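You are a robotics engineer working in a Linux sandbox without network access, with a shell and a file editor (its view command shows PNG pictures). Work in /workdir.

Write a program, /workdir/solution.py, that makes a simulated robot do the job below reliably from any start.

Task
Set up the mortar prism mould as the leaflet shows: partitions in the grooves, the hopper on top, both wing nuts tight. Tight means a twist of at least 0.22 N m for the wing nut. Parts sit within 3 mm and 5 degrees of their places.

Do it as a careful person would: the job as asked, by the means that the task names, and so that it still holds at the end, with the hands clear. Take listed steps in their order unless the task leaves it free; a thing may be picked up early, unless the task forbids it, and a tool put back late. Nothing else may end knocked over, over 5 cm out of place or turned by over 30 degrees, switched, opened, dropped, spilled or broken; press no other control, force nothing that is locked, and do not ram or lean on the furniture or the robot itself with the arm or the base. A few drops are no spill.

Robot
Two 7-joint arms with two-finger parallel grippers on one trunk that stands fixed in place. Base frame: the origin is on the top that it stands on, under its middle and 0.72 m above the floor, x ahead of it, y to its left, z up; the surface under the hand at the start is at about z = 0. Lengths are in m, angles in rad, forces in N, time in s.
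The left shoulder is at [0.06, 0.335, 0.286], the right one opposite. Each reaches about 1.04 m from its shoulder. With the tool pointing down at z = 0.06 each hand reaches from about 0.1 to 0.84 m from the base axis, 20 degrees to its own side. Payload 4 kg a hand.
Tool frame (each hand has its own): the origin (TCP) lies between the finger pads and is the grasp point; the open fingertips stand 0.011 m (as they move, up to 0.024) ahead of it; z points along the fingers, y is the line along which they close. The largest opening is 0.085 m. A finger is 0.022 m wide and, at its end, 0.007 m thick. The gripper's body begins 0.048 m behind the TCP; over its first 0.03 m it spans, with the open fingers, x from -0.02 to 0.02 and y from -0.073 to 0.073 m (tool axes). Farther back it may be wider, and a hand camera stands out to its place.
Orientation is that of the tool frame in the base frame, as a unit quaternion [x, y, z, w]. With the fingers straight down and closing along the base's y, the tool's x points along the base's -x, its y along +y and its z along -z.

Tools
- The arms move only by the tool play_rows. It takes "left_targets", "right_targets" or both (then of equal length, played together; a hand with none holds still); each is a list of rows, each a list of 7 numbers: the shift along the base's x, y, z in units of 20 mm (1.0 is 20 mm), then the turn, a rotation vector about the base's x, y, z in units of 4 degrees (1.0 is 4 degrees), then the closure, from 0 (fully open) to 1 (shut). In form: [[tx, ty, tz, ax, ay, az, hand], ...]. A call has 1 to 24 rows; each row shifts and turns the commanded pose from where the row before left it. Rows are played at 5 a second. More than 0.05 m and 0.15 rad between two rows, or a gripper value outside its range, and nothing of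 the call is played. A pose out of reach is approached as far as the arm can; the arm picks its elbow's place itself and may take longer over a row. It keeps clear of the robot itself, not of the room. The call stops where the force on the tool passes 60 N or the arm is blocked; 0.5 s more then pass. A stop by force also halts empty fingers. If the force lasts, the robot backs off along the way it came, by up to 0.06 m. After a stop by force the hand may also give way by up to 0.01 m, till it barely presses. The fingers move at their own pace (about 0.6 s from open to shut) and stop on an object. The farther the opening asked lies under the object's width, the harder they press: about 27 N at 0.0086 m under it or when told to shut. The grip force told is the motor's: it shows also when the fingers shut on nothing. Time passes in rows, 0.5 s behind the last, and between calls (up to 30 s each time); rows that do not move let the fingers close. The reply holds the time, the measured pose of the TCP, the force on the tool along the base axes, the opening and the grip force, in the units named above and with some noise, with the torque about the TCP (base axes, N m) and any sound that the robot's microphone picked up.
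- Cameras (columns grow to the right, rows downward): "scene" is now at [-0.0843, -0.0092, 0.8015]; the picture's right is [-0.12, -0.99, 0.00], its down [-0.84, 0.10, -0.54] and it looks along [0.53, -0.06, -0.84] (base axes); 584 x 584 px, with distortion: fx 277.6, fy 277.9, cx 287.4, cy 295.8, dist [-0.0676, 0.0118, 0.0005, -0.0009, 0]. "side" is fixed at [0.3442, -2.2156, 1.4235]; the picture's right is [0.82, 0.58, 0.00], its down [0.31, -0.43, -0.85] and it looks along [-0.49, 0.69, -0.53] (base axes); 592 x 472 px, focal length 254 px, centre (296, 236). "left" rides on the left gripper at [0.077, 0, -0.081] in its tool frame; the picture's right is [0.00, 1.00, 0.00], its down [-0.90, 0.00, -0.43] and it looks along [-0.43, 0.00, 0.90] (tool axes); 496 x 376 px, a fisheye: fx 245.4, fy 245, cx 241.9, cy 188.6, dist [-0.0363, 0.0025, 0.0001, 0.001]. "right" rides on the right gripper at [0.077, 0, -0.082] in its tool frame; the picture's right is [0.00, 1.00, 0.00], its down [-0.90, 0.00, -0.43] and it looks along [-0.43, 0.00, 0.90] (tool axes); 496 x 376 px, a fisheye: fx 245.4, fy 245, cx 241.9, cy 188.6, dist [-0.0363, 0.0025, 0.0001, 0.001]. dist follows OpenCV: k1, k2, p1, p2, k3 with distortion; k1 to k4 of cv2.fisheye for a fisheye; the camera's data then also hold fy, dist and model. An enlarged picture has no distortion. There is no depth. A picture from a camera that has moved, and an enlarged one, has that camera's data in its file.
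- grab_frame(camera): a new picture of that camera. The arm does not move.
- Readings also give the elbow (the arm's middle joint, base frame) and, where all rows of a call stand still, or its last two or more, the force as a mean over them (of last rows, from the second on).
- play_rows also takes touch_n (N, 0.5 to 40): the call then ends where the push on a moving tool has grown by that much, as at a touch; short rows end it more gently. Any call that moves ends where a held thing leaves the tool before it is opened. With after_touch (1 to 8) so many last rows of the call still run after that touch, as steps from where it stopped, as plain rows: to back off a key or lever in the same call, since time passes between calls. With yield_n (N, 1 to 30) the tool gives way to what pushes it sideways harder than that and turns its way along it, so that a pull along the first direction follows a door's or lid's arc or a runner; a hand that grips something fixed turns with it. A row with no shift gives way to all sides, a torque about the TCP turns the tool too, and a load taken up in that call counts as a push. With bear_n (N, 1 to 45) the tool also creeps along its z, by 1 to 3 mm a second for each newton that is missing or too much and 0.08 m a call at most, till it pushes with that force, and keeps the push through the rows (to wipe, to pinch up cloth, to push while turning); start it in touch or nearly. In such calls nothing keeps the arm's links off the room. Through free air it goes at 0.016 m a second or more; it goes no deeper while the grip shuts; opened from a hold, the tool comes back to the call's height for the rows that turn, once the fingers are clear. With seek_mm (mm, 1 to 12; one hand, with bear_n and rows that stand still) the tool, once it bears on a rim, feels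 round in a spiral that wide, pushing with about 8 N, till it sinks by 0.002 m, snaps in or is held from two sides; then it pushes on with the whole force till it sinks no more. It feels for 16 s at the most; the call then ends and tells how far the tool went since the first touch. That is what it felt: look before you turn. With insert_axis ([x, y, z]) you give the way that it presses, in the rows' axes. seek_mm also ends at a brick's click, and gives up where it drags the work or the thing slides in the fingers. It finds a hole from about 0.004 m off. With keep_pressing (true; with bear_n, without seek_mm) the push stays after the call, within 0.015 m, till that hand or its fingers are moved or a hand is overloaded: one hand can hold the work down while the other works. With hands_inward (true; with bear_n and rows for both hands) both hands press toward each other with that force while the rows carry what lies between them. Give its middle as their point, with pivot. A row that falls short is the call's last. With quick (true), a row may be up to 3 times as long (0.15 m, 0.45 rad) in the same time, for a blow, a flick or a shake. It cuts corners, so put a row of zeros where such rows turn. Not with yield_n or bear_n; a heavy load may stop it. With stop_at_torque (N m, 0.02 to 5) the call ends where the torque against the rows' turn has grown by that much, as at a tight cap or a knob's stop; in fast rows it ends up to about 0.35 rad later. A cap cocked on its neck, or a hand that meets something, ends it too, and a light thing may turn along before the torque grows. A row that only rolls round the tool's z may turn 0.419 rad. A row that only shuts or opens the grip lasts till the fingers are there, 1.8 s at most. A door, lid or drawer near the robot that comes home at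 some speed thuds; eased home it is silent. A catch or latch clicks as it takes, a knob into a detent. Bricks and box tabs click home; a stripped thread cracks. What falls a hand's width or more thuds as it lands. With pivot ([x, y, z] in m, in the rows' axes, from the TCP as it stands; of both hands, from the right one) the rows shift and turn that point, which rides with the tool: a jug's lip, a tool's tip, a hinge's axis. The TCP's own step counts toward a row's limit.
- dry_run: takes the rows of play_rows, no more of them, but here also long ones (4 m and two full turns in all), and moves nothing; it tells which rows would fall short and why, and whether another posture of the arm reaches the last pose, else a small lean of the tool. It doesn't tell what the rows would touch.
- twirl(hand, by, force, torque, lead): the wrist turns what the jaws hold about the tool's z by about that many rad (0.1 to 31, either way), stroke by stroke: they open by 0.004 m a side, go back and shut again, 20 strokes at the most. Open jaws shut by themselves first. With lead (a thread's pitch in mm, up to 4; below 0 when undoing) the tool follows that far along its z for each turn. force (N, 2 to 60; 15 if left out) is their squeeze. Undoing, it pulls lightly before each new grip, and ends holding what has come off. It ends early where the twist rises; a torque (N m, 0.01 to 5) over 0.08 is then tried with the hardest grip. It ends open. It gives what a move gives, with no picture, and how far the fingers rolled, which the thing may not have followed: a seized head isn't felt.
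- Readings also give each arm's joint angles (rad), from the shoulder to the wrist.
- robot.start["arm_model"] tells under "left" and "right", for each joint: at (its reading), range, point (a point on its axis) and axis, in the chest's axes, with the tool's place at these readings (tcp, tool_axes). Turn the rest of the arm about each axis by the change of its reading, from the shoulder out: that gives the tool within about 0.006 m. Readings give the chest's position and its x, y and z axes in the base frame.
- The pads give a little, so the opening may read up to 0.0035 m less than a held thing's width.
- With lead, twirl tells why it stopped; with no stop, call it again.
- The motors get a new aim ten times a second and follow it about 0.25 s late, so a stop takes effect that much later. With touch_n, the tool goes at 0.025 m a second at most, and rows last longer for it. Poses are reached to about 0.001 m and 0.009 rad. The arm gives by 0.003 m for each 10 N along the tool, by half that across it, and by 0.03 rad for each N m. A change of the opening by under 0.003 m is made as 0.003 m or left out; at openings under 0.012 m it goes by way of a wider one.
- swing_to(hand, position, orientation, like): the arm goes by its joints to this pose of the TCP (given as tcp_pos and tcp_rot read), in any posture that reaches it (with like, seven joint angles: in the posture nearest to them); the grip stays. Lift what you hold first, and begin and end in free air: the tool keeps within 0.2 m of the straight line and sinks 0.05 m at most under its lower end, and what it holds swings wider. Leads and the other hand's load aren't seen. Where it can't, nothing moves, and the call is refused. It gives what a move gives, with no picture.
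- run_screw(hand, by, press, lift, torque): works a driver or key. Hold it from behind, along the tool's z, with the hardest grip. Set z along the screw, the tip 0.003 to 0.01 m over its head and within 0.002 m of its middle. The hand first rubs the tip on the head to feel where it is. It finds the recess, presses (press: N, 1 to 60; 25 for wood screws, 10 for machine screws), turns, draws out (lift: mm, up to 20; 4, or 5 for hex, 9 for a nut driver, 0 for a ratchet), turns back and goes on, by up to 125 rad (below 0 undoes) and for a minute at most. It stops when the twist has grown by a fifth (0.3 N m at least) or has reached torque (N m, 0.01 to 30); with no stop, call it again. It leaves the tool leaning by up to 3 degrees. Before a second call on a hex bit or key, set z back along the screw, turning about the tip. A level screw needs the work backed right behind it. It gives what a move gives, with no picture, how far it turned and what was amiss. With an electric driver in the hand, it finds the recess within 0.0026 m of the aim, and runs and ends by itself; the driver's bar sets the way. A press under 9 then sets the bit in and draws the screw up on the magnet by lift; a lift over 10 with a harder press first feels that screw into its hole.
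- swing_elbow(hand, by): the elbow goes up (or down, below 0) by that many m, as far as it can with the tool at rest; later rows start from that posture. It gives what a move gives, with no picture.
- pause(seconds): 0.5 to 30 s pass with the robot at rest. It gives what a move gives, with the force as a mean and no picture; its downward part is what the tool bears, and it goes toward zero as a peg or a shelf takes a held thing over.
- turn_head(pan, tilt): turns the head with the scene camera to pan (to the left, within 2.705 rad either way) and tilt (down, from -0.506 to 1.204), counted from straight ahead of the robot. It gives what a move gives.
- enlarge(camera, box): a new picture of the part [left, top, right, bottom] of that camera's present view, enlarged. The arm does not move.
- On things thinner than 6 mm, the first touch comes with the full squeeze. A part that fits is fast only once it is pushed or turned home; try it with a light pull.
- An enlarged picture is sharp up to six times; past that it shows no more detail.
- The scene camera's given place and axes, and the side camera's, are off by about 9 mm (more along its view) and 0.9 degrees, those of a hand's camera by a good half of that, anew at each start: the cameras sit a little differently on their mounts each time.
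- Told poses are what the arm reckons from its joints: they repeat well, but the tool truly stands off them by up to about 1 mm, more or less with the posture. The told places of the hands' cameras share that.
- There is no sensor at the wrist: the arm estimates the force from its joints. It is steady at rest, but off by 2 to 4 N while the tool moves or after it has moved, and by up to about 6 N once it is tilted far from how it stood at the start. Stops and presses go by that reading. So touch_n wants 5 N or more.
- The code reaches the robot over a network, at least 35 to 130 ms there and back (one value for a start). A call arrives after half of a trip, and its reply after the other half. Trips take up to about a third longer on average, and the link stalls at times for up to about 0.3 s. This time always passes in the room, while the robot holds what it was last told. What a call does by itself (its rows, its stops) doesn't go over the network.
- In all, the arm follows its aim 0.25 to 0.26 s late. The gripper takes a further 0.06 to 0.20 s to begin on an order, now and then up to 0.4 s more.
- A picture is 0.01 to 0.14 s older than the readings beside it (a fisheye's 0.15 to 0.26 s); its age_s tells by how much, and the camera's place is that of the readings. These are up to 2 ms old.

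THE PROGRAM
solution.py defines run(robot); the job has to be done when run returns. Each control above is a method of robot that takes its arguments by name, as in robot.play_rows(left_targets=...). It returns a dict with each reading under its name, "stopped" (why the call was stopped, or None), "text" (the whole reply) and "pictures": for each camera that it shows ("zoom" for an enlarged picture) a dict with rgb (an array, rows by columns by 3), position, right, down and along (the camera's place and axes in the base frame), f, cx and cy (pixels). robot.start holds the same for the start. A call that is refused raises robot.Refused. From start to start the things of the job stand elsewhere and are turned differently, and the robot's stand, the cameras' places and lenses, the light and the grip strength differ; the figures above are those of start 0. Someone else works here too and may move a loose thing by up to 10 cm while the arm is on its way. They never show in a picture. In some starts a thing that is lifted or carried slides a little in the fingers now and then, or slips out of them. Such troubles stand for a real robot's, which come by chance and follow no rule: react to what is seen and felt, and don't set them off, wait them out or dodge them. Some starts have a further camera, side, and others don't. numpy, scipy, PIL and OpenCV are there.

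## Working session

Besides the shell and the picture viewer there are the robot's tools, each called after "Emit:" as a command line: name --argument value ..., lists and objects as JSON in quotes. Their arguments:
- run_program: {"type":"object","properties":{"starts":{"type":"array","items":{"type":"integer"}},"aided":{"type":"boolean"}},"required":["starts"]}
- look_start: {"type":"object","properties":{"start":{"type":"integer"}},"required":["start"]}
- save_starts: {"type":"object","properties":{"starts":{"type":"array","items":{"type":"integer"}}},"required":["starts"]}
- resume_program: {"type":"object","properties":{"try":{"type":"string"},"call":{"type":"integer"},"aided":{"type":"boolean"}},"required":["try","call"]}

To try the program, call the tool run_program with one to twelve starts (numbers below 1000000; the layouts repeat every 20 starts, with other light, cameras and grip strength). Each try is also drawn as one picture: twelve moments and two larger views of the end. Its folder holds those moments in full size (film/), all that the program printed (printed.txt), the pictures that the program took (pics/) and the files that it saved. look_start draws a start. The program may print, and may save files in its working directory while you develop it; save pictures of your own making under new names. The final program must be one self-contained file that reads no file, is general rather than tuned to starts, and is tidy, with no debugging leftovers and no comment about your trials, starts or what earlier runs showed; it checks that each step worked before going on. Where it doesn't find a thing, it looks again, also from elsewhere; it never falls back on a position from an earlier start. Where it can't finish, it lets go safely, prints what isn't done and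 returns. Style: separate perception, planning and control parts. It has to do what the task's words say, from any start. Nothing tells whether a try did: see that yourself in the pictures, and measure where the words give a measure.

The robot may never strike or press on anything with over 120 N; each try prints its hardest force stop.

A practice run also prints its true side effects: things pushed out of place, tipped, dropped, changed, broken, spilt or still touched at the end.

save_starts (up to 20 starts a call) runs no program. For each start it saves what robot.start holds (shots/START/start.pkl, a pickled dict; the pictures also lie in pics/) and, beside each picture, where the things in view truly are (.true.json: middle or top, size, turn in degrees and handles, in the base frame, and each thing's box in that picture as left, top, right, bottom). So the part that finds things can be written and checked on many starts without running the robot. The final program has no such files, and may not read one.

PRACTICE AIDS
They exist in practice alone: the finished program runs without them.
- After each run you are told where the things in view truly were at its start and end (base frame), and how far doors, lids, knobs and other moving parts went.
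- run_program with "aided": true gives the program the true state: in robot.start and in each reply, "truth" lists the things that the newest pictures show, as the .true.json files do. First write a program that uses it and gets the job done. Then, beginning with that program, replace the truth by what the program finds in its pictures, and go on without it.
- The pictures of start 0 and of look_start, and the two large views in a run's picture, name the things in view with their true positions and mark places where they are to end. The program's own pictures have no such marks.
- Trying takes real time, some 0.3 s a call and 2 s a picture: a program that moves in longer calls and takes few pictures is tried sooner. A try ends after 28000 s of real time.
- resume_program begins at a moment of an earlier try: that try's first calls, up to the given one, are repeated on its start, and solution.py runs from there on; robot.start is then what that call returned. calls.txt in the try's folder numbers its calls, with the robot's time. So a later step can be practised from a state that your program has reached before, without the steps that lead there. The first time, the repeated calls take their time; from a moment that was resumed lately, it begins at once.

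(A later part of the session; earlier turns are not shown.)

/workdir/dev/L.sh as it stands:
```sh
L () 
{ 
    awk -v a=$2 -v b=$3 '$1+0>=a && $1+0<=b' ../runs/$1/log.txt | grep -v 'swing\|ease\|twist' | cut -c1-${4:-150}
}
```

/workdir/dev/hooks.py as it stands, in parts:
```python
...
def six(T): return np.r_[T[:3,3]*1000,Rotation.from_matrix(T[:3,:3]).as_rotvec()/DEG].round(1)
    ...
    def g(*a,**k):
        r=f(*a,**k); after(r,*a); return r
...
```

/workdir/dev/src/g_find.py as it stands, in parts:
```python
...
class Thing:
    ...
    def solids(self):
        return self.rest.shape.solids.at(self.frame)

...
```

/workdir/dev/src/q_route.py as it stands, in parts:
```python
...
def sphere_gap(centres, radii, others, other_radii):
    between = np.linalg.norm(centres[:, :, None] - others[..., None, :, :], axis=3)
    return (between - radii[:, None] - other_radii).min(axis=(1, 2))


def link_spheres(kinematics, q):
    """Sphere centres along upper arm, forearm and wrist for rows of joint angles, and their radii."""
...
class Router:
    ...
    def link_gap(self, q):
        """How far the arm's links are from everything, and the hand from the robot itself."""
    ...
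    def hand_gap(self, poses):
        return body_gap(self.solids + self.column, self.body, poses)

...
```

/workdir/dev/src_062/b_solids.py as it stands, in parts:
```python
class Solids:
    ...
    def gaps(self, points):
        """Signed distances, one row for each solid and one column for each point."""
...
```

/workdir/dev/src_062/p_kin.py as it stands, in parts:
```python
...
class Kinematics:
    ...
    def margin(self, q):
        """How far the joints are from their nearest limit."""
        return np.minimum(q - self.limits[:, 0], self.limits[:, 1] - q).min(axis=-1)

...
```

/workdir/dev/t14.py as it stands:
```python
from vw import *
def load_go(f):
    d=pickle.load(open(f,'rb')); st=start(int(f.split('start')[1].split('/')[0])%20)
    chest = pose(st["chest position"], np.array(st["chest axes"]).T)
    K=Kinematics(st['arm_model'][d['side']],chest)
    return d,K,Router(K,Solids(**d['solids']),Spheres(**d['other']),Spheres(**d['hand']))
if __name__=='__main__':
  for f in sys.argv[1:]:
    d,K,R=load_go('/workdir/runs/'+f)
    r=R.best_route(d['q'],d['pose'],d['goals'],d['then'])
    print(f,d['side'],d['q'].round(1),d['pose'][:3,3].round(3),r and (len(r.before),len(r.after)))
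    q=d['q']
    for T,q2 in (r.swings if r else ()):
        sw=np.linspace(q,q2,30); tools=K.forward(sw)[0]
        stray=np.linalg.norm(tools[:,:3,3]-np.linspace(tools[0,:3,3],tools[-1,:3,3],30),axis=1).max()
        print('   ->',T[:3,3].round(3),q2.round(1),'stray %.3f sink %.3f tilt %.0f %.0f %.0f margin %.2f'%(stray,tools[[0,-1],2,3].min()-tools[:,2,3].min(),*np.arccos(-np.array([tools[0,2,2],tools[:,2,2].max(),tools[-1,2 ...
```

Emit:
run_program --starts '[303,306,307,310,314,316,317,319,301,309,318,313]' --aided true

```text
start 303: the program ran to its end; ended at 1361 s after 628 calls; force stops 0; side effects: none; picture: runs/065_start303/film.png
truly, at the start (base frame, m): partition plate middle [0.267, 0.381, 0.02], turned -149.0 degrees; partition plate middle [0.288, 0.274, 0.025], turned 0.0 degrees; partition plate middle [0.442, 0.299, 0.02], turned 101.0 degrees; partition plate middle [0.288, 0.186, 0.025], turned 0.0 degrees; grooved end plate middle [0.242, 0.065, 0.02], turned -93.0 degrees; grooved end plate middle [0.288, 0.098, 0.025], turned -90.0 degrees; filling hopper middle [0.427, -0.37, 0.014], turned 179.0 degrees; clamp sleeve middle [0.461, -0.089, 0.013], turned -61.0 degrees; clamp sleeve middle [0.443, 0.146, 0.013], turned -80.0 degrees; wing nut middle [0.429, 0.016, 0.009], turned -10.0 degrees; wing nut middle [0.398, -0.177, 0.009], turned 79.0 degrees; leaflet middle [0.597, -0.042, 0.133], turned -90.0 degrees
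truly, at the end (base frame, m): partition plate middle [0.267, 0.381, 0.02], turned -149.0 degrees; partition plate middle [0.288, 0.274, 0.025], turned 0.0 degrees; partition plate middle [0.442, 0.299, 0.02], turned 101.0 degrees; partition plate middle [0.288, 0.186, 0.025], turned 0.0 degrees; grooved end plate middle [0.242, 0.065, 0.02], turned -93.0 degrees; grooved end plate middle [0.287, 0.059, 0.06], turned -89.0 degrees; filling hopper middle [0.427, -0.37, 0.014], turned 179.0 degrees; clamp sleeve middle [0.461, -0.089, 0.013], turned -61.0 degrees; clamp sleeve middle [0.443, 0.146, 0.013], turned -80.0 degrees; wing nut middle [0.429, 0.016, 0.009], turned -10.0 degrees; wing nut middle [0.202, -0.333, 0.013], turned 174.0 degrees; steel roller middle [0.245, -0.555, 0.021], turned -90.0 degrees; steel roller middle [0.401, -0.555, 0.021], turned -90.0 degrees; steel roller middle [0.245, -0.617, 0.021], turned -90.0 degrees; steel roller middle [0.401, -0.617, 0.021], turned -90.0 degrees; steel roller middle [0.245, -0.679, 0.021], turned -90.0 degrees
Setback: the end plate slipped out of the jaws.
Setback: no part for this step can be found and taken.
Setback: no part for this step can be found and taken.
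Setback: no part for this step can be found and taken.
Setback: no part for this step can be found and taken.
Setback: no part for this step can be found and taken.
Setback: no part for this step can be found and taken.
Setback: no part for this step can be found and taken.
Setback: no part for this step can be found and taken.
Setback: no part for this step can be found and taken.
Not done: end plate not in place, end plate not in place, partition not in place, partition not in place, partition not in place, partition not in place, hopper not in place, sleeve not in place, sleeve not in place, wing nut not in place, wing nut not in place.

start 306: the program ran to its end; ended at 1077 s after 688 calls; force stops 0; side effects: none; picture: runs/065_start306/film.png
truly, at the start (base frame, m): partition plate middle [0.288, 0.368, 0.025], turned 0.0 degrees; partition plate middle [0.264, 0.444, 0.02], turned 158.0 degrees; partition plate middle [0.457, 0.356, 0.02], turned -111.0 degrees; partition plate middle [0.29, 0.214, 0.025], turned 3.0 degrees; grooved end plate middle [0.33, 0.115, 0.02], turned 90.0 degrees; grooved end plate middle [0.346, 0.147, 0.025], turned 89.0 degrees; filling hopper middle [0.264, -0.324, 0.014], turned 0.0 degrees; clamp sleeve middle [0.417, 0.001, 0.013], turned 7.0 degrees; clamp sleeve middle [0.438, -0.167, 0.013], turned 134.0 degrees; wing nut middle [0.45, 0.067, 0.009], turned -60.0 degrees; wing nut middle [0.328, -0.206, 0.009], turned 168.0 degrees; leaflet middle [0.601, 0.019, 0.133], turned -89.0 degrees
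truly, at the end (base frame, m): partition plate middle [0.209, -0.043, 0.032], turned -90.0 degrees; partition plate middle [0.358, -0.041, 0.032], turned 90.0 degrees; partition plate middle [0.308, -0.043, 0.032], turned 90.0 degrees; partition plate middle [0.259, -0.042, 0.032], turned -90.0 degrees; grooved end plate middle [0.284, 0.045, 0.032], turned 90.0 degrees; grooved end plate middle [0.283, -0.129, 0.032], turned -90.0 degrees; filling hopper middle [0.283, -0.042, 0.066], turned 90.0 degrees; clamp sleeve middle [0.283, -0.169, 0.071], turned 7.0 degrees; clamp sleeve middle [0.283, 0.087, 0.071], turned 165.0 degrees; wing nut middle [0.283, -0.17, 0.103], turned -45.0 degrees; wing nut middle [0.283, 0.086, 0.103], turned 133.0 degrees; leaflet middle [0.601, 0.019, 0.133], turned -89.0 degrees
Setback: the end plate slipped out of the jaws.
Setback: the hopper slipped out of the jaws.

start 307: the program ran to its end; ended at 1684 s after 924 calls; force stops 0; side effects: none; picture: runs/065_start307/film.png
truly, at the start (base frame, m): partition plate middle [0.461, 0.363, 0.02], turned -26.0 degrees; partition plate middle [0.508, 0.176, 0.02], turned -102.0 degrees; partition plate middle [0.34, 0.252, 0.025], turned -4.0 degrees; partition plate middle [0.29, 0.167, 0.025], turned -177.0 degrees; grooved end plate middle [0.338, 0.142, 0.025], turned -90.0 degrees; grooved end plate middle [0.338, 0.098, 0.025], turned -90.0 degrees; filling hopper middle [0.372, -0.408, 0.014], turned -10.0 degrees; clamp sleeve middle [0.444, 0.005, 0.013], turned -44.0 degrees; clamp sleeve middle [0.446, -0.079, 0.013], turned 174.0 degrees; wing nut middle [0.519, -0.047, 0.009], turned -90.0 degrees; wing nut middle [0.502, -0.15,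 0.009], turned -14.0 degrees; leaflet middle [0.649, -0.055, 0.133], turned -89.0 degrees
truly, at the end (base frame, m): partition plate middle [0.359, -0.092, 0.032], turned -90.0 degrees; partition plate middle [0.409, -0.091, 0.032], turned -90.0 degrees; partition plate middle [0.258, -0.093, 0.032], turned -90.0 degrees; partition plate middle [0.308, -0.092, 0.032], turned 90.0 degrees; grooved end plate middle [0.334, -0.005, 0.032], turned 91.0 degrees; grooved end plate middle [0.334, -0.179, 0.032], turned -90.0 degrees; filling hopper middle [0.35, -0.223, 0.053], turned 49.0 degrees; clamp sleeve middle [0.444, 0.005, 0.013], turned -44.0 degrees; clamp sleeve middle [0.446, -0.079, 0.013], turned 174.0 degrees; wing nut middle [0.519, -0.047, 0.009], turned -90.0 degrees; wing nut middle [0.502, -0.15, 0.009], turned -14.0 degrees; steel roller middle [0.295, -0.555, 0.021], turned -90.0 degrees; steel roller middle [0.295, -0.617, 0.021], turned -90.0 degrees; steel roller middle [0.451, -0.555, 0.021], turned -90.0 degrees; steel roller middle [0.451, -0.617, 0.021], turned -90.0 degrees; steel roller middle [0.295, -0.679, 0.021], turned -90.0 degrees
Setback: the end plate slipped out of the jaws.
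Setback: the hopper slipped out of the jaws.
Setback: no part for this step can be found and taken.
Setback: no part for this step can be found and taken.
Setback: no part for this step can be found and taken.
Setback: no part for this step can be found and taken.
Setback: no part for this step can be found and taken.
Setback: no part for this step can be found and taken.
Setback: no part for this step can be found and taken.
Setback: no part for this step can be found and taken.
Setback: no part for this step can be found and taken.
Not done: hopper not in place, sleeve not in place, sleeve not in place, wing nut not in place, wing nut not in place.

start 310: the program ran to its end; ended at 1334 s after 815 calls; force stops 0; side effects: none; picture: runs/065_start310/film.png
truly, at the start (base frame, m): partition plate middle [0.338, 0.318, 0.025], turned 0.0 degrees; partition plate middle [0.245, 0.41, 0.02], turned -3.0 degrees; partition plate middle [0.338, 0.23, 0.025], turned 0.0 degrees; partition plate middle [0.484, 0.261, 0.02], turned 91.0 degrees; grooved end plate middle [0.338, 0.142, 0.025], turned -90.0 degrees; grooved end plate middle [0.338, 0.098, 0.025], turned -90.0 degrees; filling hopper middle [0.284, -0.379, 0.014], turned 1.0 degrees; clamp sleeve middle [0.497, 0.111, 0.013], turned 21.0 degrees; clamp sleeve middle [0.467, 0.026, 0.013], turned -151.0 degrees; wing nut middle [0.499, -0.115, 0.009], turned 153.0 degrees; wing nut middle [0.415, -0.268, 0.009], turned 14.0 degrees; leaflet middle [0.65, -0.016, 0.133], turned -90.0 degrees
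truly, at the end (base frame, m): partition plate middle [0.259, -0.092, 0.032], turned -90.0 degrees; partition plate middle [0.408, -0.092, 0.032], turned -90.0 degrees; partition plate middle [0.308, -0.091, 0.032], turned 90.0 degrees; partition plate middle [0.359, -0.092, 0.032], turned 90.0 degrees; grooved end plate middle [0.333, -0.179, 0.032], turned -90.0 degrees; grooved end plate middle [0.333, -0.005, 0.032], turned 90.0 degrees; filling hopper middle [0.333, -0.091, 0.066], turned 90.0 degrees; clamp sleeve middle [0.333, 0.035, 0.071], turned -10.0 degrees; clamp sleeve middle [0.334, -0.22, 0.071], turned -151.0 degrees; wing nut middle [0.333, 0.036, 0.103], turned 46.0 degrees; wing nut middle [0.333, -0.22, 0.103], turned 89.0 degrees; steel roller middle [0.295, -0.555, 0.021], turned -90.0 degrees; steel roller middle [0.295, -0.617, 0.021], turned -90.0 degrees; steel roller middle [0.451, -0.555, 0.021], turned -90.0 degrees; steel roller middle [0.451, -0.617, 0.021], turned -90.0 degrees; steel roller middle [0.295, -0.679, 0.021], turned -90.0 degrees
Setback: the end plate slipped out of the jaws.
Setback: the partition slipped out of the jaws.
Setback: the jaws do not close on the sleeve as planned.

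start 314: the program ran to its end; ended at 1285 s after 804 calls; force stops 0; side effects: none; picture: runs/065_start314/film.png
truly, at the start (base frame, m): partition plate middle [0.17, 0.35, 0.02], turned 81.0 degrees; partition plate middle [0.441, 0.496, 0.02], turned 13.0 degrees; partition plate middle [0.338, 0.33, 0.025], turned 0.0 degrees; partition plate middle [0.337, 0.285, 0.025], turned 0.0 degrees; grooved end plate middle [0.338, 0.242, 0.025], turned -90.0 degrees; grooved end plate middle [0.338, 0.198, 0.025], turned -90.0 degrees; filling hopper middle [0.318, -0.323, 0.014], turned 170.0 degrees; clamp sleeve middle [0.564, 0.381, 0.013], turned 4.0 degrees; clamp sleeve middle [0.488, -0.012, 0.013], turned -177.0 degrees; wing nut middle [0.502, 0.288, 0.009], turned 166.0 degrees; wing nut middle [0.465, 0.087, 0.009], turned -165.0 degrees; leaflet middle [0.642, 0.05, 0.133], turned -90.0 degrees
truly, at the end (base frame, m): partition plate middle [0.407, 0.008, 0.032], turned 90.0 degrees; partition plate middle [0.358, 0.008, 0.032], turned 90.0 degrees; partition plate middle [0.258, 0.008, 0.032], turned -90.0 degrees; partition plate middle [0.308, 0.008, 0.032], turned -90.0 degrees; grooved end plate middle [0.332, -0.079, 0.032], turned -91.0 degrees; grooved end plate middle [0.333, 0.095, 0.032], turned 90.0 degrees; filling hopper middle [0.333, 0.008, 0.066], turned -91.0 degrees; clamp sleeve middle [0.334, 0.135, 0.071], turned -26.0 degrees; clamp sleeve middle [0.334, -0.12, 0.071], turned -178.0 degrees; wing nut middle [0.333, 0.136, 0.104], turned -42.0 degrees; wing nut middle [0.333, -0.12, 0.103], turned 135.0 degrees; steel roller middle [0.295, -0.455, 0.021], turned -90.0 degrees; steel roller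 middle [0.295, -0.517, 0.021], turned -90.0 degrees; steel roller middle [0.451, -0.455, 0.021], turned -90.0 degrees; steel roller middle [0.451, -0.517, 0.021], turned -90.0 degrees; steel roller middle [0.295, -0.579, 0.021], turned -90.0 degrees
Setback: the end plate slipped out of the jaws.
Setback: the partition slipped out of the jaws.
Setback: the right arm does not get to the partition.
Setback: the right arm does not get to the partition.
Setback: the left arm finds no clear way.
Setback: the left arm finds no clear way.

start 316: the program ran to its end; ended at 1004 s after 679 calls; force stops 0; side effects: none; picture: runs/065_start316/film.png
truly, at the start (base frame, m): partition plate middle [0.448, 0.221, 0.02], turned 86.0 degrees; partition plate middle [0.338, 0.274, 0.025], turned 0.0 degrees; partition plate middle [0.338, 0.23, 0.025], turned 0.0 degrees; partition plate middle [0.338, 0.186, 0.025], turned 0.0 degrees; grooved end plate middle [0.297, 0.396, 0.02], turned -67.0 degrees; grooved end plate middle [0.338, 0.098, 0.025], turned -90.0 degrees; filling hopper middle [0.277, -0.342, 0.014], turned -4.0 degrees; clamp sleeve middle [0.508, 0.132, 0.013], turned -16.0 degrees; clamp sleeve middle [0.464, -0.066, 0.013], turned -103.0 degrees; wing nut middle [0.516, 0.028, 0.009], turned 78.0 degrees; wing nut middle [0.455, -0.13, 0.009], turned 67.0 degrees; leaflet middle [0.647, -0.042, 0.133], turned -90.0 degrees
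truly, at the end (base frame, m): partition plate middle [0.411, -0.094, 0.032], turned 89.0 degrees; partition plate middle [0.259, -0.092, 0.032], turned -90.0 degrees; partition plate middle [0.309, -0.092, 0.032], turned -90.0 degrees; partition plate middle [0.359, -0.092, 0.032], turned -90.0 degrees; grooved end plate middle [0.334, -0.005, 0.032], turned 91.0 degrees; grooved end plate middle [0.334, -0.179, 0.032], turned -91.0 degrees; filling hopper middle [0.334, -0.092, 0.066], turned 90.0 degrees; clamp sleeve middle [0.333, 0.035, 0.071], turned -15.0 degrees; clamp sleeve middle [0.333, -0.22, 0.071], turned -104.0 degrees; wing nut middle [0.333, 0.036, 0.104], turned -141.0 degrees; wing nut middle [0.333, -0.22, 0.103], turned 90.0 degrees; steel roller middle [0.295, -0.555, 0.021], turned -90.0 degrees; steel roller middle [0.295, -0.617, 0.021], turned -90.0 degrees; steel roller middle [0.451, -0.555, 0.021], turned -90.0 degrees; steel roller middle [0.451, -0.617, 0.021], turned -90.0 degrees; steel roller middle [0.295, -0.679, 0.021], turned -90.0 degrees
Setback: the end plate slipped out of the jaws.
Setback: the right arm finds no clear way.
Setback: the hopper slipped out of the jaws.

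start 317: the program ran to its end; ended at 1221 s after 767 calls; force stops 0; side effects: none; picture: runs/065_start317/film.png
truly, at the start (base frame, m): partition plate middle [0.51, 0.283, 0.02], turned 101.0 degrees; partition plate middle [0.338, 0.324, 0.025], turned 0.0 degrees; partition plate middle [0.418, 0.428, 0.02], turned -30.0 degrees; partition plate middle [0.3, 0.261, 0.025], turned -179.0 degrees; grooved end plate middle [0.338, 0.192, 0.025], turned -90.0 degrees; grooved end plate middle [0.338, 0.148, 0.025], turned -90.0 degrees; filling hopper middle [0.35, -0.35, 0.014], turned -171.0 degrees; clamp sleeve middle [0.508, 0.167, 0.013], turned -65.0 degrees; clamp sleeve middle [0.489, -0.011, 0.013], turned -70.0 degrees; wing nut middle [0.455, 0.071, 0.009], turned 21.0 degrees; wing nut middle [0.459, -0.101, 0.009], turned -28.0 degrees; leaflet middle [0.646, 0.048, 0.133], turned -91.0 degrees
truly, at the end (base frame, m): partition plate middle [0.359, -0.041, 0.032], turned 90.0 degrees; partition plate middle [0.259, -0.042, 0.032], turned -90.0 degrees; partition plate middle [0.409, -0.04, 0.032], turned -90.0 degrees; partition plate middle [0.308, -0.041, 0.032], turned 90.0 degrees; grooved end plate middle [0.334, 0.045, 0.032], turned 91.0 degrees; grooved end plate middle [0.334, -0.129, 0.032], turned -90.0 degrees; filling hopper middle [0.334, -0.041, 0.066], turned -90.0 degrees; clamp sleeve middle [0.334, 0.086, 0.071], turned -56.0 degrees; clamp sleeve middle [0.334, -0.169, 0.071], turned -70.0 degrees; wing nut middle [0.333, 0.086, 0.103], turned 47.0 degrees; wing nut middle [0.333, -0.17, 0.103], turned 135.0 degrees; steel roller middle [0.295, -0.505, 0.021], turned -90.0 degrees; steel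 roller middle [0.295, -0.567, 0.021], turned -90.0 degrees; steel roller middle [0.451, -0.505, 0.021], turned -90.0 degrees; steel roller middle [0.451, -0.567, 0.021], turned -90.0 degrees; steel roller middle [0.295, -0.629, 0.021], turned -90.0 degrees
Setback: the partition slipped out of the jaws.
Setback: the partition does not sit right.
Setback: the sleeve slipped out of the jaws.

start 319: the program ran to its end; ended at 1163 s after 725 calls; force stops 0; side effects: none; picture: runs/065_start319/film.png
truly, at the start (base frame, m): partition plate middle [0.164, 0.559, 0.02], turned -165.0 degrees; partition plate middle [0.338, 0.474, 0.025], turned 0.0 degrees; partition plate middle [0.338, 0.43, 0.025], turned 0.0 degrees; partition plate middle [0.338, 0.386, 0.025], turned 0.0 degrees; grooved end plate middle [0.463, 0.46, 0.02], turned 0.0 degrees; grooved end plate middle [0.338, 0.298, 0.025], turned -90.0 degrees; filling hopper middle [0.377, -0.183, 0.014], turned 12.0 degrees; clamp sleeve middle [0.475, 0.204, 0.013], turned 167.0 degrees; clamp sleeve middle [0.478, 0.309, 0.013], turned 133.0 degrees; wing nut middle [0.498, -0.037, 0.009], turned -135.0 degrees; wing nut middle [0.496, 0.048, 0.013], turned -27.0 degrees; leaflet middle [0.651, 0.118, 0.133], turned -89.0 degrees
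truly, at the end (base frame, m): partition plate middle [0.408, 0.109, 0.032], turned 90.0 degrees; partition plate middle [0.359, 0.108, 0.032], turned -90.0 degrees; partition plate middle [0.309, 0.108, 0.032], turned -90.0 degrees; partition plate middle [0.258, 0.108, 0.032], turned -89.0 degrees; grooved end plate middle [0.334, 0.021, 0.032], turned -90.0 degrees; grooved end plate middle [0.333, 0.195, 0.032], turned 90.0 degrees; filling hopper middle [0.333, 0.108, 0.066], turned 90.0 degrees; clamp sleeve middle [0.334, 0.235, 0.071], turned 167.0 degrees; clamp sleeve middle [0.334, -0.021, 0.071], turned 73.0 degrees; wing nut middle [0.333, -0.02, 0.103], turned 135.0 degrees; wing nut middle [0.333, 0.236, 0.104], turned 44.0 degrees; leaflet middle [0.651, 0.118, 0.133], turned -89.0 degrees; steel roller middle [0.295, -0.355, 0.021], turned -90.0 degrees; steel roller middle [0.451, -0.355, 0.021], turned -90.0 degrees; steel roller middle [0.295, -0.417, 0.021], turned -90.0 degrees; steel roller middle [0.451, -0.417, 0.021], turned -90.0 degrees
Setback: the end plate slipped out of the jaws.
Setback: the end plate slipped out of the jaws.
Setback: the wing nut slipped out of the jaws.

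start 301: the program ran to its end; ended at 645 s after 287 calls; force stops 0; side effects: none; picture: runs/065_start301/film.png
truly, at the start (base frame, m): partition plate middle [0.288, 0.318, 0.025], turned 0.0 degrees; partition plate middle [0.221, 0.254, 0.025], turned -14.0 degrees; partition plate middle [0.223, 0.391, 0.02], turned -163.0 degrees; partition plate middle [0.419, 0.209, 0.023], turned -16.0 degrees; grooved end plate middle [0.288, 0.142, 0.025], turned -90.0 degrees; grooved end plate middle [0.288, 0.098, 0.025], turned -90.0 degrees; filling hopper middle [0.356, -0.428, 0.014], turned 176.0 degrees; clamp sleeve middle [0.41, 0.149, 0.013], turned 68.0 degrees; clamp sleeve middle [0.456, 0.129, 0.013], turned -154.0 degrees; wing nut middle [0.432, 0.003, 0.009], turned 96.0 degrees; wing nut middle [0.439, -0.069, 0.009], turned -108.0 degrees; leaflet middle [0.597, -0.042, 0.133], turned -90.0 degrees
truly, at the end (base frame, m): partition plate middle [0.288, 0.318, 0.025], turned 0.0 degrees; partition plate middle [0.221, 0.254, 0.025], turned -14.0 degrees; partition plate middle [0.223, 0.391, 0.02], turned -163.0 degrees; partition plate middle [0.419, 0.209, 0.023], turned -16.0 degrees; grooved end plate middle [0.288, 0.142, 0.025], turned -90.0 degrees; grooved end plate middle [0.283, -0.093, 0.032], turned -93.0 degrees; filling hopper middle [0.356, -0.428, 0.014], turned 176.0 degrees; clamp sleeve middle [0.41, 0.149, 0.013], turned 68.0 degrees; clamp sleeve middle [0.456, 0.129, 0.013], turned -154.0 degrees; wing nut middle [0.432, 0.003, 0.009], turned 96.0 degrees; wing nut middle [0.439, -0.069, 0.009], turned -108.0 degrees; steel roller middle [0.245, -0.555, 0.021], turned -90.0 degrees;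 steel roller middle [0.245, -0.617, 0.021], turned -90.0 degrees; steel roller middle [0.401, -0.555, 0.021], turned -90.0 degrees; steel roller middle [0.401, -0.617, 0.021], turned -90.0 degrees; steel roller middle [0.245, -0.679, 0.021], turned -90.0 degrees
Setback: the end plate slipped out of the jaws.
Setback: the end plate slipped out of the jaws.
Setback: the left arm finds no clear way.
Setback: the left arm finds no clear way.
Setback: the left arm finds no clear way.
Setback: the left arm finds no clear way.
Setback: the left arm finds no clear way.
Setback: the left arm finds no clear way.
Setback: the left arm finds no clear way.
Setback: the left arm finds no clear way.
Not done: end plate not in place, end plate not in place, partition not in place, partition not in place, partition not in place, partition not in place, hopper not in place, sleeve not in place, sleeve not in place, wing nut not in place, wing nut not in place.

start 309: the program ran to its end; ended at 1617 s after 1045 calls; force stops 0; side effects: none; picture: runs/065_start309/film.png
truly, at the start (base frame, m): partition plate middle [0.356, 0.265, 0.02], turned -3.0 degrees; partition plate middle [0.481, 0.451, 0.023], turned -171.0 degrees; partition plate middle [0.372, 0.569, 0.008], turned 38.0 degrees; partition plate middle [0.338, 0.386, 0.025], turned 0.0 degrees; grooved end plate middle [0.338, 0.342, 0.025], turned -90.0 degrees; grooved end plate middle [0.338, 0.298, 0.025], turned -90.0 degrees; filling hopper middle [0.249, -0.144, 0.014], turned 4.0 degrees; clamp sleeve middle [0.5, 0.268, 0.013], turned 171.0 degrees; clamp sleeve middle [0.467, 0.204, 0.013], turned 18.0 degrees; wing nut middle [0.477, -0.17, 0.009], turned 171.0 degrees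; wing nut middle [0.474, 0.071, 0.009], turned 175.0 degrees; leaflet middle [0.632, 0.168, 0.133], turned -91.0 degrees
truly, at the end (base frame, m): partition plate middle [0.359, 0.109, 0.032], turned -90.0 degrees; partition plate middle [0.309, 0.108, 0.032], turned 90.0 degrees; partition plate middle [0.259, 0.107, 0.032], turned 90.0 degrees; partition plate middle [0.409, 0.108, 0.032], turned -90.0 degrees; grooved end plate middle [0.334, 0.021, 0.032], turned -90.0 degrees; grooved end plate middle [0.334, 0.195, 0.032], turned 90.0 degrees; filling hopper middle [0.333, 0.108, 0.066], turned 90.0 degrees; clamp sleeve middle [0.333, 0.236, 0.071], turned 166.0 degrees; clamp sleeve middle [0.333, -0.021, 0.071], turned -14.0 degrees; wing nut middle [0.333, 0.236, 0.104], turned 161.0 degrees; wing nut middle [0.333, -0.02, 0.104], turned -120.0 degrees; steel roller middle [0.295, -0.355, 0.021], turned -90.0 degrees; steel roller middle [0.295, -0.417, 0.021], turned -90.0 degrees; steel roller middle [0.451, -0.355, 0.021], turned -90.0 degrees; steel roller middle [0.451, -0.417, 0.021], turned -90.0 degrees; leaflet middle [0.632, 0.168, 0.133], turned -91.0 degrees
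Setback: the end plate slipped out of the jaws.
Setback: the partition slipped out of the jaws.
Setback: the jaws do not close on the partition as planned.
Setback: the plate does not show in the hand that offers it.
Setback: a part had to be let go.
Setback: the partition slipped out of the jaws.
Setback: the partition does not go in.
Setback: the hopper slipped out of the jaws.

start 318: the program ran to its end; ended at 1308 s after 848 calls; force stops 0; side effects: none; picture: runs/065_start318/film.png
truly, at the start (base frame, m): partition plate middle [0.337, 0.567, 0.005], turned 1.0 degrees; partition plate middle [0.333, 0.496, 0.025], turned -2.0 degrees; partition plate middle [0.341, 0.407, 0.025], turned -1.0 degrees; partition plate middle [0.152, 0.495, 0.02], turned 165.0 degrees; grooved end plate middle [0.338, 0.342, 0.025], turned -90.0 degrees; grooved end plate middle [0.338, 0.298, 0.025], turned -90.0 degrees; filling hopper middle [0.274, -0.172, 0.014], turned 5.0 degrees; clamp sleeve middle [0.435, -0.05, 0.013], turned -130.0 degrees; clamp sleeve middle [0.492, 0.179, 0.013], turned -175.0 degrees; wing nut middle [0.479, 0.267, 0.009], turned 145.0 degrees; wing nut middle [0.501, 0.051, 0.009], turned -32.0 degrees; leaflet middle [0.647, 0.158, 0.133], turned -90.0 degrees
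truly, at the end (base frame, m): partition plate middle [0.358, 0.109, 0.032], turned 90.0 degrees; partition plate middle [0.309, 0.108, 0.032], turned -90.0 degrees; partition plate middle [0.259, 0.108, 0.032], turned -90.0 degrees; partition plate middle [0.409, 0.11, 0.032], turned 90.0 degrees; grooved end plate middle [0.334, 0.021, 0.032], turned -90.0 degrees; grooved end plate middle [0.334, 0.195, 0.032], turned 91.0 degrees; filling hopper middle [0.333, 0.108, 0.066], turned 90.0 degrees; clamp sleeve middle [0.333, -0.021, 0.071], turned -132.0 degrees; clamp sleeve middle [0.333, 0.235, 0.071], turned -175.0 degrees; wing nut middle [0.333, 0.236, 0.103], turned -89.0 degrees; wing nut middle [0.333, -0.02, 0.103], turned 134.0 degrees; steel roller middle [0.295, -0.355, 0.021], turned -90.0 degrees; steel roller middle [0.295, -0.417, 0.021], turned -90.0 degrees; steel roller middle [0.451, -0.355, 0.021], turned -90.0 degrees; steel roller middle [0.451, -0.417, 0.021], turned -90.0 degrees; steel roller middle [0.295, -0.479, 0.021], turned -90.0 degrees
Setback: the end plate slipped out of the jaws.
Setback: the end plate had to be pushed out of a tight place.
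Setback: the partition slipped out of the jaws.
Setback: the jaws do not get round the hopper.

start 313: the program ran to its end; ended at 2216 s after 1587 calls; force stops 0; side effects: none; picture: runs/065_start313/film.png
truly, at the start (base frame, m): partition plate middle [0.338, 0.318, 0.025], turned 0.0 degrees; partition plate middle [0.418, 0.357, 0.02], turned 171.0 degrees; partition plate middle [0.338, 0.23, 0.025], turned 0.0 degrees; partition plate middle [0.338, 0.186, 0.025], turned 0.0 degrees; grooved end plate middle [0.481, 0.206, 0.02], turned -166.0 degrees; grooved end plate middle [0.338, 0.098, 0.025], turned -90.0 degrees; filling hopper middle [0.426, -0.358, 0.014], turned -3.0 degrees; clamp sleeve middle [0.487, -0.169, 0.013], turned 112.0 degrees; clamp sleeve middle [0.458, -0.243, 0.013], turned 45.0 degrees; wing nut middle [0.459, -0.049, 0.009], turned -174.0 degrees; wing nut middle [0.457, -0.103, 0.009], turned -84.0 degrees; leaflet middle [0.642, -0.01, 0.133], turned -88.0 degrees
truly, at the end (base frame, m): partition plate middle [0.259, -0.094, 0.032], turned -90.0 degrees; partition plate middle [0.409, -0.093, 0.032], turned 90.0 degrees; partition plate middle [0.309, -0.093, 0.032], turned -90.0 degrees; partition plate middle [0.359, -0.092, 0.032], turned -90.0 degrees; grooved end plate middle [0.334, -0.005, 0.032], turned 90.0 degrees; grooved end plate middle [0.334, -0.179, 0.032], turned -90.0 degrees; filling hopper middle [0.333, -0.092, 0.066], turned 90.0 degrees; clamp sleeve middle [0.333, -0.22, 0.071], turned 103.0 degrees; clamp sleeve middle [0.334, 0.036, 0.071], turned 79.0 degrees; wing nut middle [0.333, -0.22, 0.103], turned 90.0 degrees; wing nut middle [0.333, 0.036,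 0.103], turned 136.0 degrees; leaflet middle [0.642, -0.01, 0.133], turned -88.0 degrees
Setback: the hopper slipped out of the jaws.
Setback: the wing nut slipped out of the jaws.
Setback: the wing nut slipped out of the jaws.
Setback: the wing nut slipped out of the jaws.
Setback: the wing nut slipped out of the jaws.
```

```bash
cd /workdir/dev; source L.sh; F='grep -v misfit\|mould\|seated\|elbow'; for s in 303 301; do echo == $s; L 065_start$s 0 330 230 | $F | head -60 | awk '!/narrow or way/'; done
```

```text
== 303
   0 p0 0s WHEN {'wing nut': np.int64(1), 'end plate': np.int64(0)}
  29 p6 46s cal [282.6 -91.9  -0.   -0.    0.    0.3] 0.92 [  1.7   1.6 -11.6  -0.1  -0.2  -0.2]
  62 p16 87s cal [283.6 -92.3   0.   -0.    0.    0.1] 0.96 [-1.6  1.4  9.9 -0.3  0.4  0.1]
  73 p20 103s survey end plate upright (0.2881 0.0967 0.0270) 0 s0.78; end plate upright (0.2417 0.0640 0.0196) -3 s0.76; partition upright (0.4420 0.2993 0.0190) -79 s0.85; partition upright (0.2886 0.2720 0.0242) -0 s0.76; parti
  73 p20 103s ----
  78 p21 131s  see wing nut lying (0.3965 -0.1762 0.0089) 80 s0.86 was [-0.9  1.3 -0.2 -0.   8.3 -0.3]
  78 p21 131s PLAN right -> wing nut upright (0.2020 -0.3330 0.0100) 170 s1.00 pitch0 roll8 bite4 open29 c6.6
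  83 p21 140s   grasp w=0.0133 20.6
  91 p22 152s   held [ 0.1 -0.7  0.5  0.   2.6 -3. ] 0.84 120
  93 p22 156s   down [ 199.7 -353.8   25.6 -122.4   12.5   -1.3] [-1.8 -0.3 -0.5] 0.0133
  97 p23 159s      truth [([0.202, -0.333, 0.013], 174.0, 0)] [ 0.202 -0.333  0.   ]
  97 p23 159s ----
 110 p25 189s  see end plate upright (0.2871 0.0983 0.0252) 0 s0.93 was [-1.   1.6 -1.8  1.5  0.  -0.1]
 110 p25 189s PLAN right slot pitch-35 roll-0 bite14 open30 c3.4
 115 p25 198s   grasp w=0.0140 20.2
 118 p25 202s INJECT end plate 4 13 [286.7  58.6 171.7  -0.   -0.3   0.6]
 119 p25 203s   ! play_rows heard: thud
 121 p25 205s SETBACK Lost('the end plate slipped out of the jaws')
 167 p37 291s    replan [ 1.363  0.251  1.026  1.703 -0.222  1.309 -0.295]
 177 p41 302s survey partition upright (0.4415 0.2992 0.0190) -79 s0.87; partition upright (0.2685 0.3812 0.0192) -149 s0.82; partition upright (0.2886 0.2726 0.0248) 1 s0.79; partition upright (0.2884 0.1863 0.0232) -0 s0.77; par
 177 p41 302s   TRUE grooved end plate [0.242, 0.065, 0.02] -93.0 0 None
 177 p41 302s   TRUE grooved end plate [0.287, 0.059, 0.06] -89.0 0 None
 177 p41 302s ----
 177 p41 302s SETBACK Lost('no part for this step can be found and taken')
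 233 p57 426s survey partition upright (0.4418 0.2991 0.0194) -79 s0.86; partition upright (0.2886 0.1856 0.0230) -0 s0.84; partition upright (0.2678 0.3810 0.0189) -149 s0.82; partition upright (0.2886 0.2719 0.0252) -0 s0.80; ho
 233 p57 426s   TRUE grooved end plate [0.242, 0.065, 0.02] -93.0 0 None
 233 p57 426s   TRUE grooved end plate [0.287, 0.059, 0.06] -89.0 0 None
 233 p57 426s ----
 233 p57 426s SETBACK Lost('no part for this step can be found and taken')
 286 p73 580s survey partition upright (0.2675 0.3812 0.0192) -149 s0.87; partition upright (0.2884 0.2731 0.0249) -0 s0.86; partition upright (0.2883 0.1851 0.0249) -0 s0.82; partition upright (0.4419 0.2995 0.0193) -79 s0.80; ho
 286 p73 580s   TRUE grooved end plate [0.242, 0.065, 0.02] -93.0 0 None
 286 p73 580s   TRUE grooved end plate [0.287, 0.059, 0.06] -89.0 0 None
 286 p73 580s ----
 286 p73 580s SETBACK Lost('no part for this step can be found and taken')
== 301
   0 p0 0s WHEN {'hopper': np.int64(0), 'end plate': np.int64(1)}
  29 p6 46s cal [282.9 -92.1  -0.   -0.    0.   -0.2] 0.87 [-5.   0.5 -7.7 -0.2 -0.3  0.1]
  58 p14 109s    replan [ 0.681  0.185  0.152  1.677 -0.03   1.286  1.983]
  69 p16 135s cal [282.  -92.9  -0.   -0.   -0.    0.1] 0.82 [ 3.5  6.3 -8.2 -0.1 -0.  -0.1]
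  81 p20 152s survey end plate upright (0.2875 0.0960 0.0276) 0 s0.77; end plate upright (0.2878 0.1403 0.0228) 0 s0.74; partition upright (0.2873 0.3185 0.0198) 0 s0.80; partition upright (0.2196 0.2536 0.0199) -14 s0.72; partiti
  81 p20 152s ----
  90 p22 180s  see end plate upright (0.2869 0.0984 0.0242) -0 s0.86 was [-0.6  2.6 -3.3  2.4  0.1 -0.3]
  90 p22 180s PLAN right slot pitch-35 roll0 bite20 open30 c2.7
  95 p22 188s   grasp w=0.0141 22.1
  98 p22 193s   ! play_rows heard: thud stopped in row 9 (right hand): the held thing left the tool; the commanded pose is now the measured one
  98 p22 193s SETBACK Lost('the end plate slipped out of the jaws')
 111 p26 212s    replan [ 1.306  0.876  1.655  1.649 -0.873  1.588 -1.485]
 155 p38 299s survey end plate upright (0.2875 0.1410 0.0242) 0 s0.87; end plate upright (0.2840 -0.0928 0.0318) 0 s0.83; partition upright (0.2872 0.3178 0.0226) 0 s0.85; partition upright (0.4191 0.2083 0.0206) -16 s0.76; partit
 155 p38 299s   TRUE partition plate [0.419, 0.209, 0.023] -16.0 2 ('upright', array([ 0., -1., -2.]))
 155 p38 299s ----
 164 p40 325s  see end plate upright (0.2825 -0.0908 0.0315) -0 s0.95 was [-1.4  2.  -0.3  0.5  0.2 -0.1]
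 164 p40 325s PLAN right slot pitch-35 roll0 bite20 open30 c2.1
 169 p40 333s   grasp w=0.0141 21.6
 172 p40 336s INJECT end plate 1 3 [ 282.8 -120.6   95.5    0.1    0.2   -0.5]
 175 p40 339s SETBACK Lost('the end plate slipped out of the jaws')
 229 p56 449s survey end plate flat (0.2841 -0.0841 0.0214) -0 s0.78; end plate upright (0.2878 0.1408 0.0236) 1 s0.75; partition upright (0.2873 0.3183 0.0228) 0 s0.81; partition upright (0.2198 0.2523 0.0226) -14 s0.72; partitio
 229 p56 449s   TRUE partition plate [0.419, 0.209, 0.023] -16.0 2 ('upright', array([ 0., -1., -2.]))
 229 p56 449s   TRUE grooved end plate [0.284, -0.083, 0.019] -90.0 90 ('flat', array([ 0., -1.,  2.]))
 229 p56 449s ----
 242 p58 486s  see end plate flat (0.2849 -0.0839 0.0201) -1 s0.90 was [ 0.8  0.2 -1.3 -3.4  1.1 -0.2]
 242 p58 486s PLAN right edges pitch0 roll-0 bite12 open56 c7.8
 248 p58 494s    felt for it -2.0 [ 0.  -1.4 -0.6] 0.0354
 249 p58 496s    edges 0.0 [-0.4  0.4  0.3] 0.0358
 250 p58 496s   grasp w=0.0400 20.8
 259 p58 530s   offer right [ 312.6 -313.7  140.5 -135.    -0.3   -0. ] [ 0.1  0.7  1.1  2.3 -0.9  1.5  1.7] [ 1.4  0.5  0.3  2.  -2.3  0.3  0.9] [-18.2   0.   26.3 179.    0.   18.8]
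 261 p59 531s   offered [0.8 1.7 2.  8.  0.5 4.8] 0.46 303
 265 p59 536s   offer right [ 312.6 -313.6  140.5 -135.    -0.3   -0. ] [ 0.1  0.7  1.1  2.3 -0.9  1.5  1.7] [ 1.4  0.6  0.3  2.2 -2.6  0.6  1.4] [-15.7   0.   26.3 179.    0.   18.8]
 268 p59 541s   grasp w=0.0159 21.8
 268 p59 541s   taken [-0.   0.4 -0.5  0.5 -0.2  0.4] [-0.8 -1.3 -0.2] [-0.1 -2.  -8.7]
 277 p60 552s   held [ 0.7 -0.3  0.7 -0.1 -0.8  0.4] 0.96 198
 279 p60 556s   down [266.  -92.3  57.6 178.9  -5.4  17.6] [ 0.  -1.2 -2.8] 0.0141
 283 p61 559s      truth [([0.283, -0.093, 0.032], -93.0, 180)] [ 0.282  -0.0929  0.032 ]
 283 p61 559s ----
 283 p61 559s SETBACK Blocked('the left arm finds no clear way')
 283 p61 559s ----
 284 p61 590s SETBACK Blocked('the left arm finds no clear way')
 284 p61 590s ----
 285 p61 599s SETBACK Blocked('the left arm finds no clear way')
 285 p61 599s ----
 285 p61 599s SETBACK Blocked('the left arm finds no clear way')
 285 p61 599s ----
 285 p61 599s SETBACK Blocked('the left arm finds no clear way')
 285 p61 599s ----
```

```bash
cd /workdir/dev; export OMP_NUM_THREADS=1; ls ../runs/065_start301/go*; source L.sh; L 065_start301 268 287 200 | grep -v SETB; python3 - <<'E'
from t14 import *
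for n in ('0283','0284','0285'):
    d,K,R=load_go(f'/workdir/runs/065_start301/go{n}.pkl')
    q=d['q']; print(n,q,six(d['pose']),'goal',six(d['goals'][0]),len(d['goals']),'margin',K.margin(q[None]),'link',R.link_gap(q[None]),'hand',R.hand_gap([d['pose']]))
    c,r,t=link_spheres(K,q[None]); g=R.solids.gaps(c[0])-r; print(' solids',g.min(),np.unravel_index(g.argmin(),g.shape),c[0,6],c[0,13], 'other',sphere_gap(c,r,R.other_arm.centres,R.other_arm.radii))
print(K.low,K.high) if hasattr(K,'low') else print(K.__dict__.keys())
E
cat src/p_kin.py
```

```text
../runs/065_start301/go0098.pkl
../runs/065_start301/go0175.pkl
../runs/065_start301/go0283.pkl
../runs/065_start301/go0284.pkl
../runs/065_start301/go0285.pkl
../runs/065_start301/go0286.pkl
../runs/065_start301/go0287.pkl
 268 p59 541s   grasp w=0.0159 21.8
 268 p59 541s   taken [-0.   0.4 -0.5  0.5 -0.2  0.4] [-0.8 -1.3 -0.2] [-0.1 -2.  -8.7]
 277 p60 552s   held [ 0.7 -0.3  0.7 -0.1 -0.8  0.4] 0.96 198
 279 p60 556s   down [266.  -92.3  57.6 178.9  -5.4  17.6] [ 0.  -1.2 -2.8] 0.0141
 283 p61 559s      truth [([0.283, -0.093, 0.032], -93.0, 180)] [ 0.282  -0.0929  0.032 ]
 283 p61 559s ----
 283 p61 559s    narrow or way out False
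 283 p61 559s    narrow or way out False
 283 p61 559s ----
 284 p61 590s    narrow or way out False
 284 p61 590s    narrow or way out False
 284 p61 590s ----
 285 p61 599s    narrow or way out False
 285 p61 599s    narrow or way out False
 285 p61 599s ----
 285 p61 599s    narrow or way out False
 285 p61 599s    narrow or way out False
 285 p61 599s ----
 285 p61 599s    narrow or way out False
 285 p61 599s    narrow or way out False
 285 p61 599s ----
 285 p61 599s    narrow or way out False
 285 p61 599s    narrow or way out False
 285 p61 599s ----
 286 p61 629s    narrow or way out False
 286 p61 629s    narrow or way out False
 286 p61 629s ----
 287 p61 645s    narrow or way out False
 287 p61 645s    narrow or way out False
 287 p61 645s    narrow or way out False
 287 p61 645s    narrow or way out False
 287 p61 645s END
0283 [ 0.901  0.604 -0.494  1.787 -2.515 -0.848  1.461] [265.5  -91.7  122.4  178.73  -5.39  17.42] goal [282.05 307.15 280.   180.     0.     0.  ] 30 margin [0.5393] link [0.05] hand [0.0457]
 solids 0.10261787076062226 (np.int64(52), np.int64(13)) [0.2117 0.1484 0.6338] [ 0.2061 -0.088   0.4265] other [0.0942]
0284 [ 0.902  0.607 -0.492  1.785 -2.513 -0.848  1.461] [265.6  -91.6  121.9  178.86  -5.39  17.26] goal [ 333.2   141.45  100.59    0.91 -145.13    0.38] 1 margin [0.5413] link [0.05] hand [0.0451]
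 solids 0.1034206245032864 (np.int64(52), np.int64(13)) [0.2121 0.1474 0.6331] [ 0.2067 -0.0888  0.4255] other [0.0942]
0285 [ 0.902  0.607 -0.492  1.785 -2.513 -0.848  1.461] [265.6  -91.6  121.9  178.86  -5.39  17.26] goal [282.05 307.15 280.   180.     0.     0.  ] 30 margin [0.5413] link [0.05] hand [0.0451]
 solids 0.1034206245032864 (np.int64(52), np.int64(13)) [0.2121 0.1474 0.6331] [ 0.2067 -0.0888  0.4255] other [0.0942]
dict_keys(['at', 'limits', 'points', 'axes', 'tool', 'signs', 'shoulder', 'upper', 'fore', 'hand', 'upright'])


# ======================================================================
# Planning: the arms' kinematics, clearances and routes
# ======================================================================


class Kinematics:
    """One 7-joint arm, from the robot's own account of its joints."""

    def __init__(self, model, chest):
        self.at = np.array(model["at"])
        self.limits = np.array(model["range"])
        self.points = apply(chest, model["point"])
        self.axes = unit(np.array(model["axis"]) @ chest[:3, :3].T)
        tool = Rotation.from_matrix(np.array(model["tool_axes"]).T).as_matrix()
        self.tool = chest @ pose(model["tcp"], tool)
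        upright, points, axes = (a[0] for a in self.forward(np.zeros((1, 7))))
        self.signs = np.sign(axes[:, 1] + axes[:, 2])
        self.shoulder = np.array([points[0, 0], points[0, 1], points[1, 2]])
        self.upper = points[3, 2] - points[1, 2]
        self.fore = points[5, 2] - points[3, 2]
        self.hand = upright[2, 3] - points[5, 2]
        self.upright = upright[:3, :3]

    def forward(self, q):
        """Tool poses, joint points and joint axes for rows of joint angles."""
        n = len(q)
        R, t = np.tile(np.eye(3), (n, 1, 1)), np.zeros((n, 3))
        points, axes = np.empty((n, 7, 3)), np.empty((n, 7, 3))
        for j in range(7):
            points[:, j] = R @ self.points[j] + t
            axes[:, j] = R @ self.axes[j]
            K = np.cross(np.eye(3), self.axes[j])
            angle = (q[:, j] - self.at[j])[:, None, None]
            R = R @ (np.eye(3) + np.sin(angle) * K + (1 - np.cos(angle)) * (K @ K))
            t = points[:, j] - R @ self.points[j]
        T = np.tile(np.eye(4), (n, 1, 1))
        T[:, :3, :3] = R @ self.tool[:3, :3]
        T[:, :3, 3] = R @ self.tool[:3, 3] + t
        return T, points, axes

    def settle(self, q, T, steps=4):
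        """The least change of the joints q that brings the tool to T, and the error left."""
        q = np.array(q, float)
        for step in range(steps + 1):
            now, points, axes = self.forward(q)
            spin = Rotation.from_matrix(T[..., :3, :3] @ now[:, :3, :3].transpose(0, 2, 1))
            error = np.hstack([T[..., :3, 3] - now[:, :3, 3], spin.as_rotvec()])
            if step == steps:
                return q, np.linalg.norm(error, axis=1)
            J = np.concatenate([np.cross(axes, now[:, None, :3, 3] - points), axes], axis=2)
            gram = J.transpose(0, 2, 1) @ J + 1e-4 * np.eye(6)
            q += (J @ np.linalg.solve(gram, error[..., None]))[..., 0]

    def margin(self, q):
        """How far the joints are from their nearest limit."""
        return np.minimum(q - self.limits[:, 0], self.limits[:, 1] - q).min(axis=-1)

    def postures(self, T, swivels):
        """Joint angles that reach T with the elbow swung that far from its highest place."""
        to_wrist = T[:3, 3] - self.hand * T[:3, 2] - self.shoulder
        reach = np.linalg.norm(to_wrist)
        bend = (reach ** 2 - self.upper ** 2 - self.fore ** 2) / (2 * self.upper * self.fore)
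        if abs(bend) > 0.985:
            return np.empty((0, 7))
        way = to_wrist / reach
        up = unit(Z - way[2] * way)
        along = (reach ** 2 + self.upper ** 2 - self.fore ** 2) / (2 * reach)
        out = np.cos(swivels)[:, None] * up + np.sin(swivels)[:, None] * np.cross(way, up)
        elbow = along * way + np.sqrt(self.upper ** 2 - along ** 2) * out
        upper, fore = unit(elbow), unit(to_wrist - elbow)
        hinge = unit(np.cross(upper, fore))
        first = np.stack([np.cross(hinge, upper), hinge, upper], axis=2)
        second = np.stack([np.cross(hinge, fore), hinge, fore], axis=2)
        last = second.transpose(0, 2, 1) @ T[:3, :3] @ self.upright.T

        def angles(R, side):
            return np.stack([np.arctan2(side * R[:, 1, 2], side * R[:, 0, 2]),
                             side * np.arccos(np.clip(R[:, 2, 2], -1, 1)),
                             np.arctan2(side * R[:, 2, 1], -side * R[:, 2, 0])], axis=1)

        elbows = np.full((len(swivels), 1), np.arccos(bend))
        q = np.vstack([np.hstack([angles(first, side), elbows, angles(last, 1)]) for side in (1, -1)]) * self.signs
        q = q[self.margin(q) > 0]
        if not len(q):
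            return q
        q, error = self.settle(q, T, 3)
        return q[(error < 0.001) & (self.margin(q) > 0)]
```

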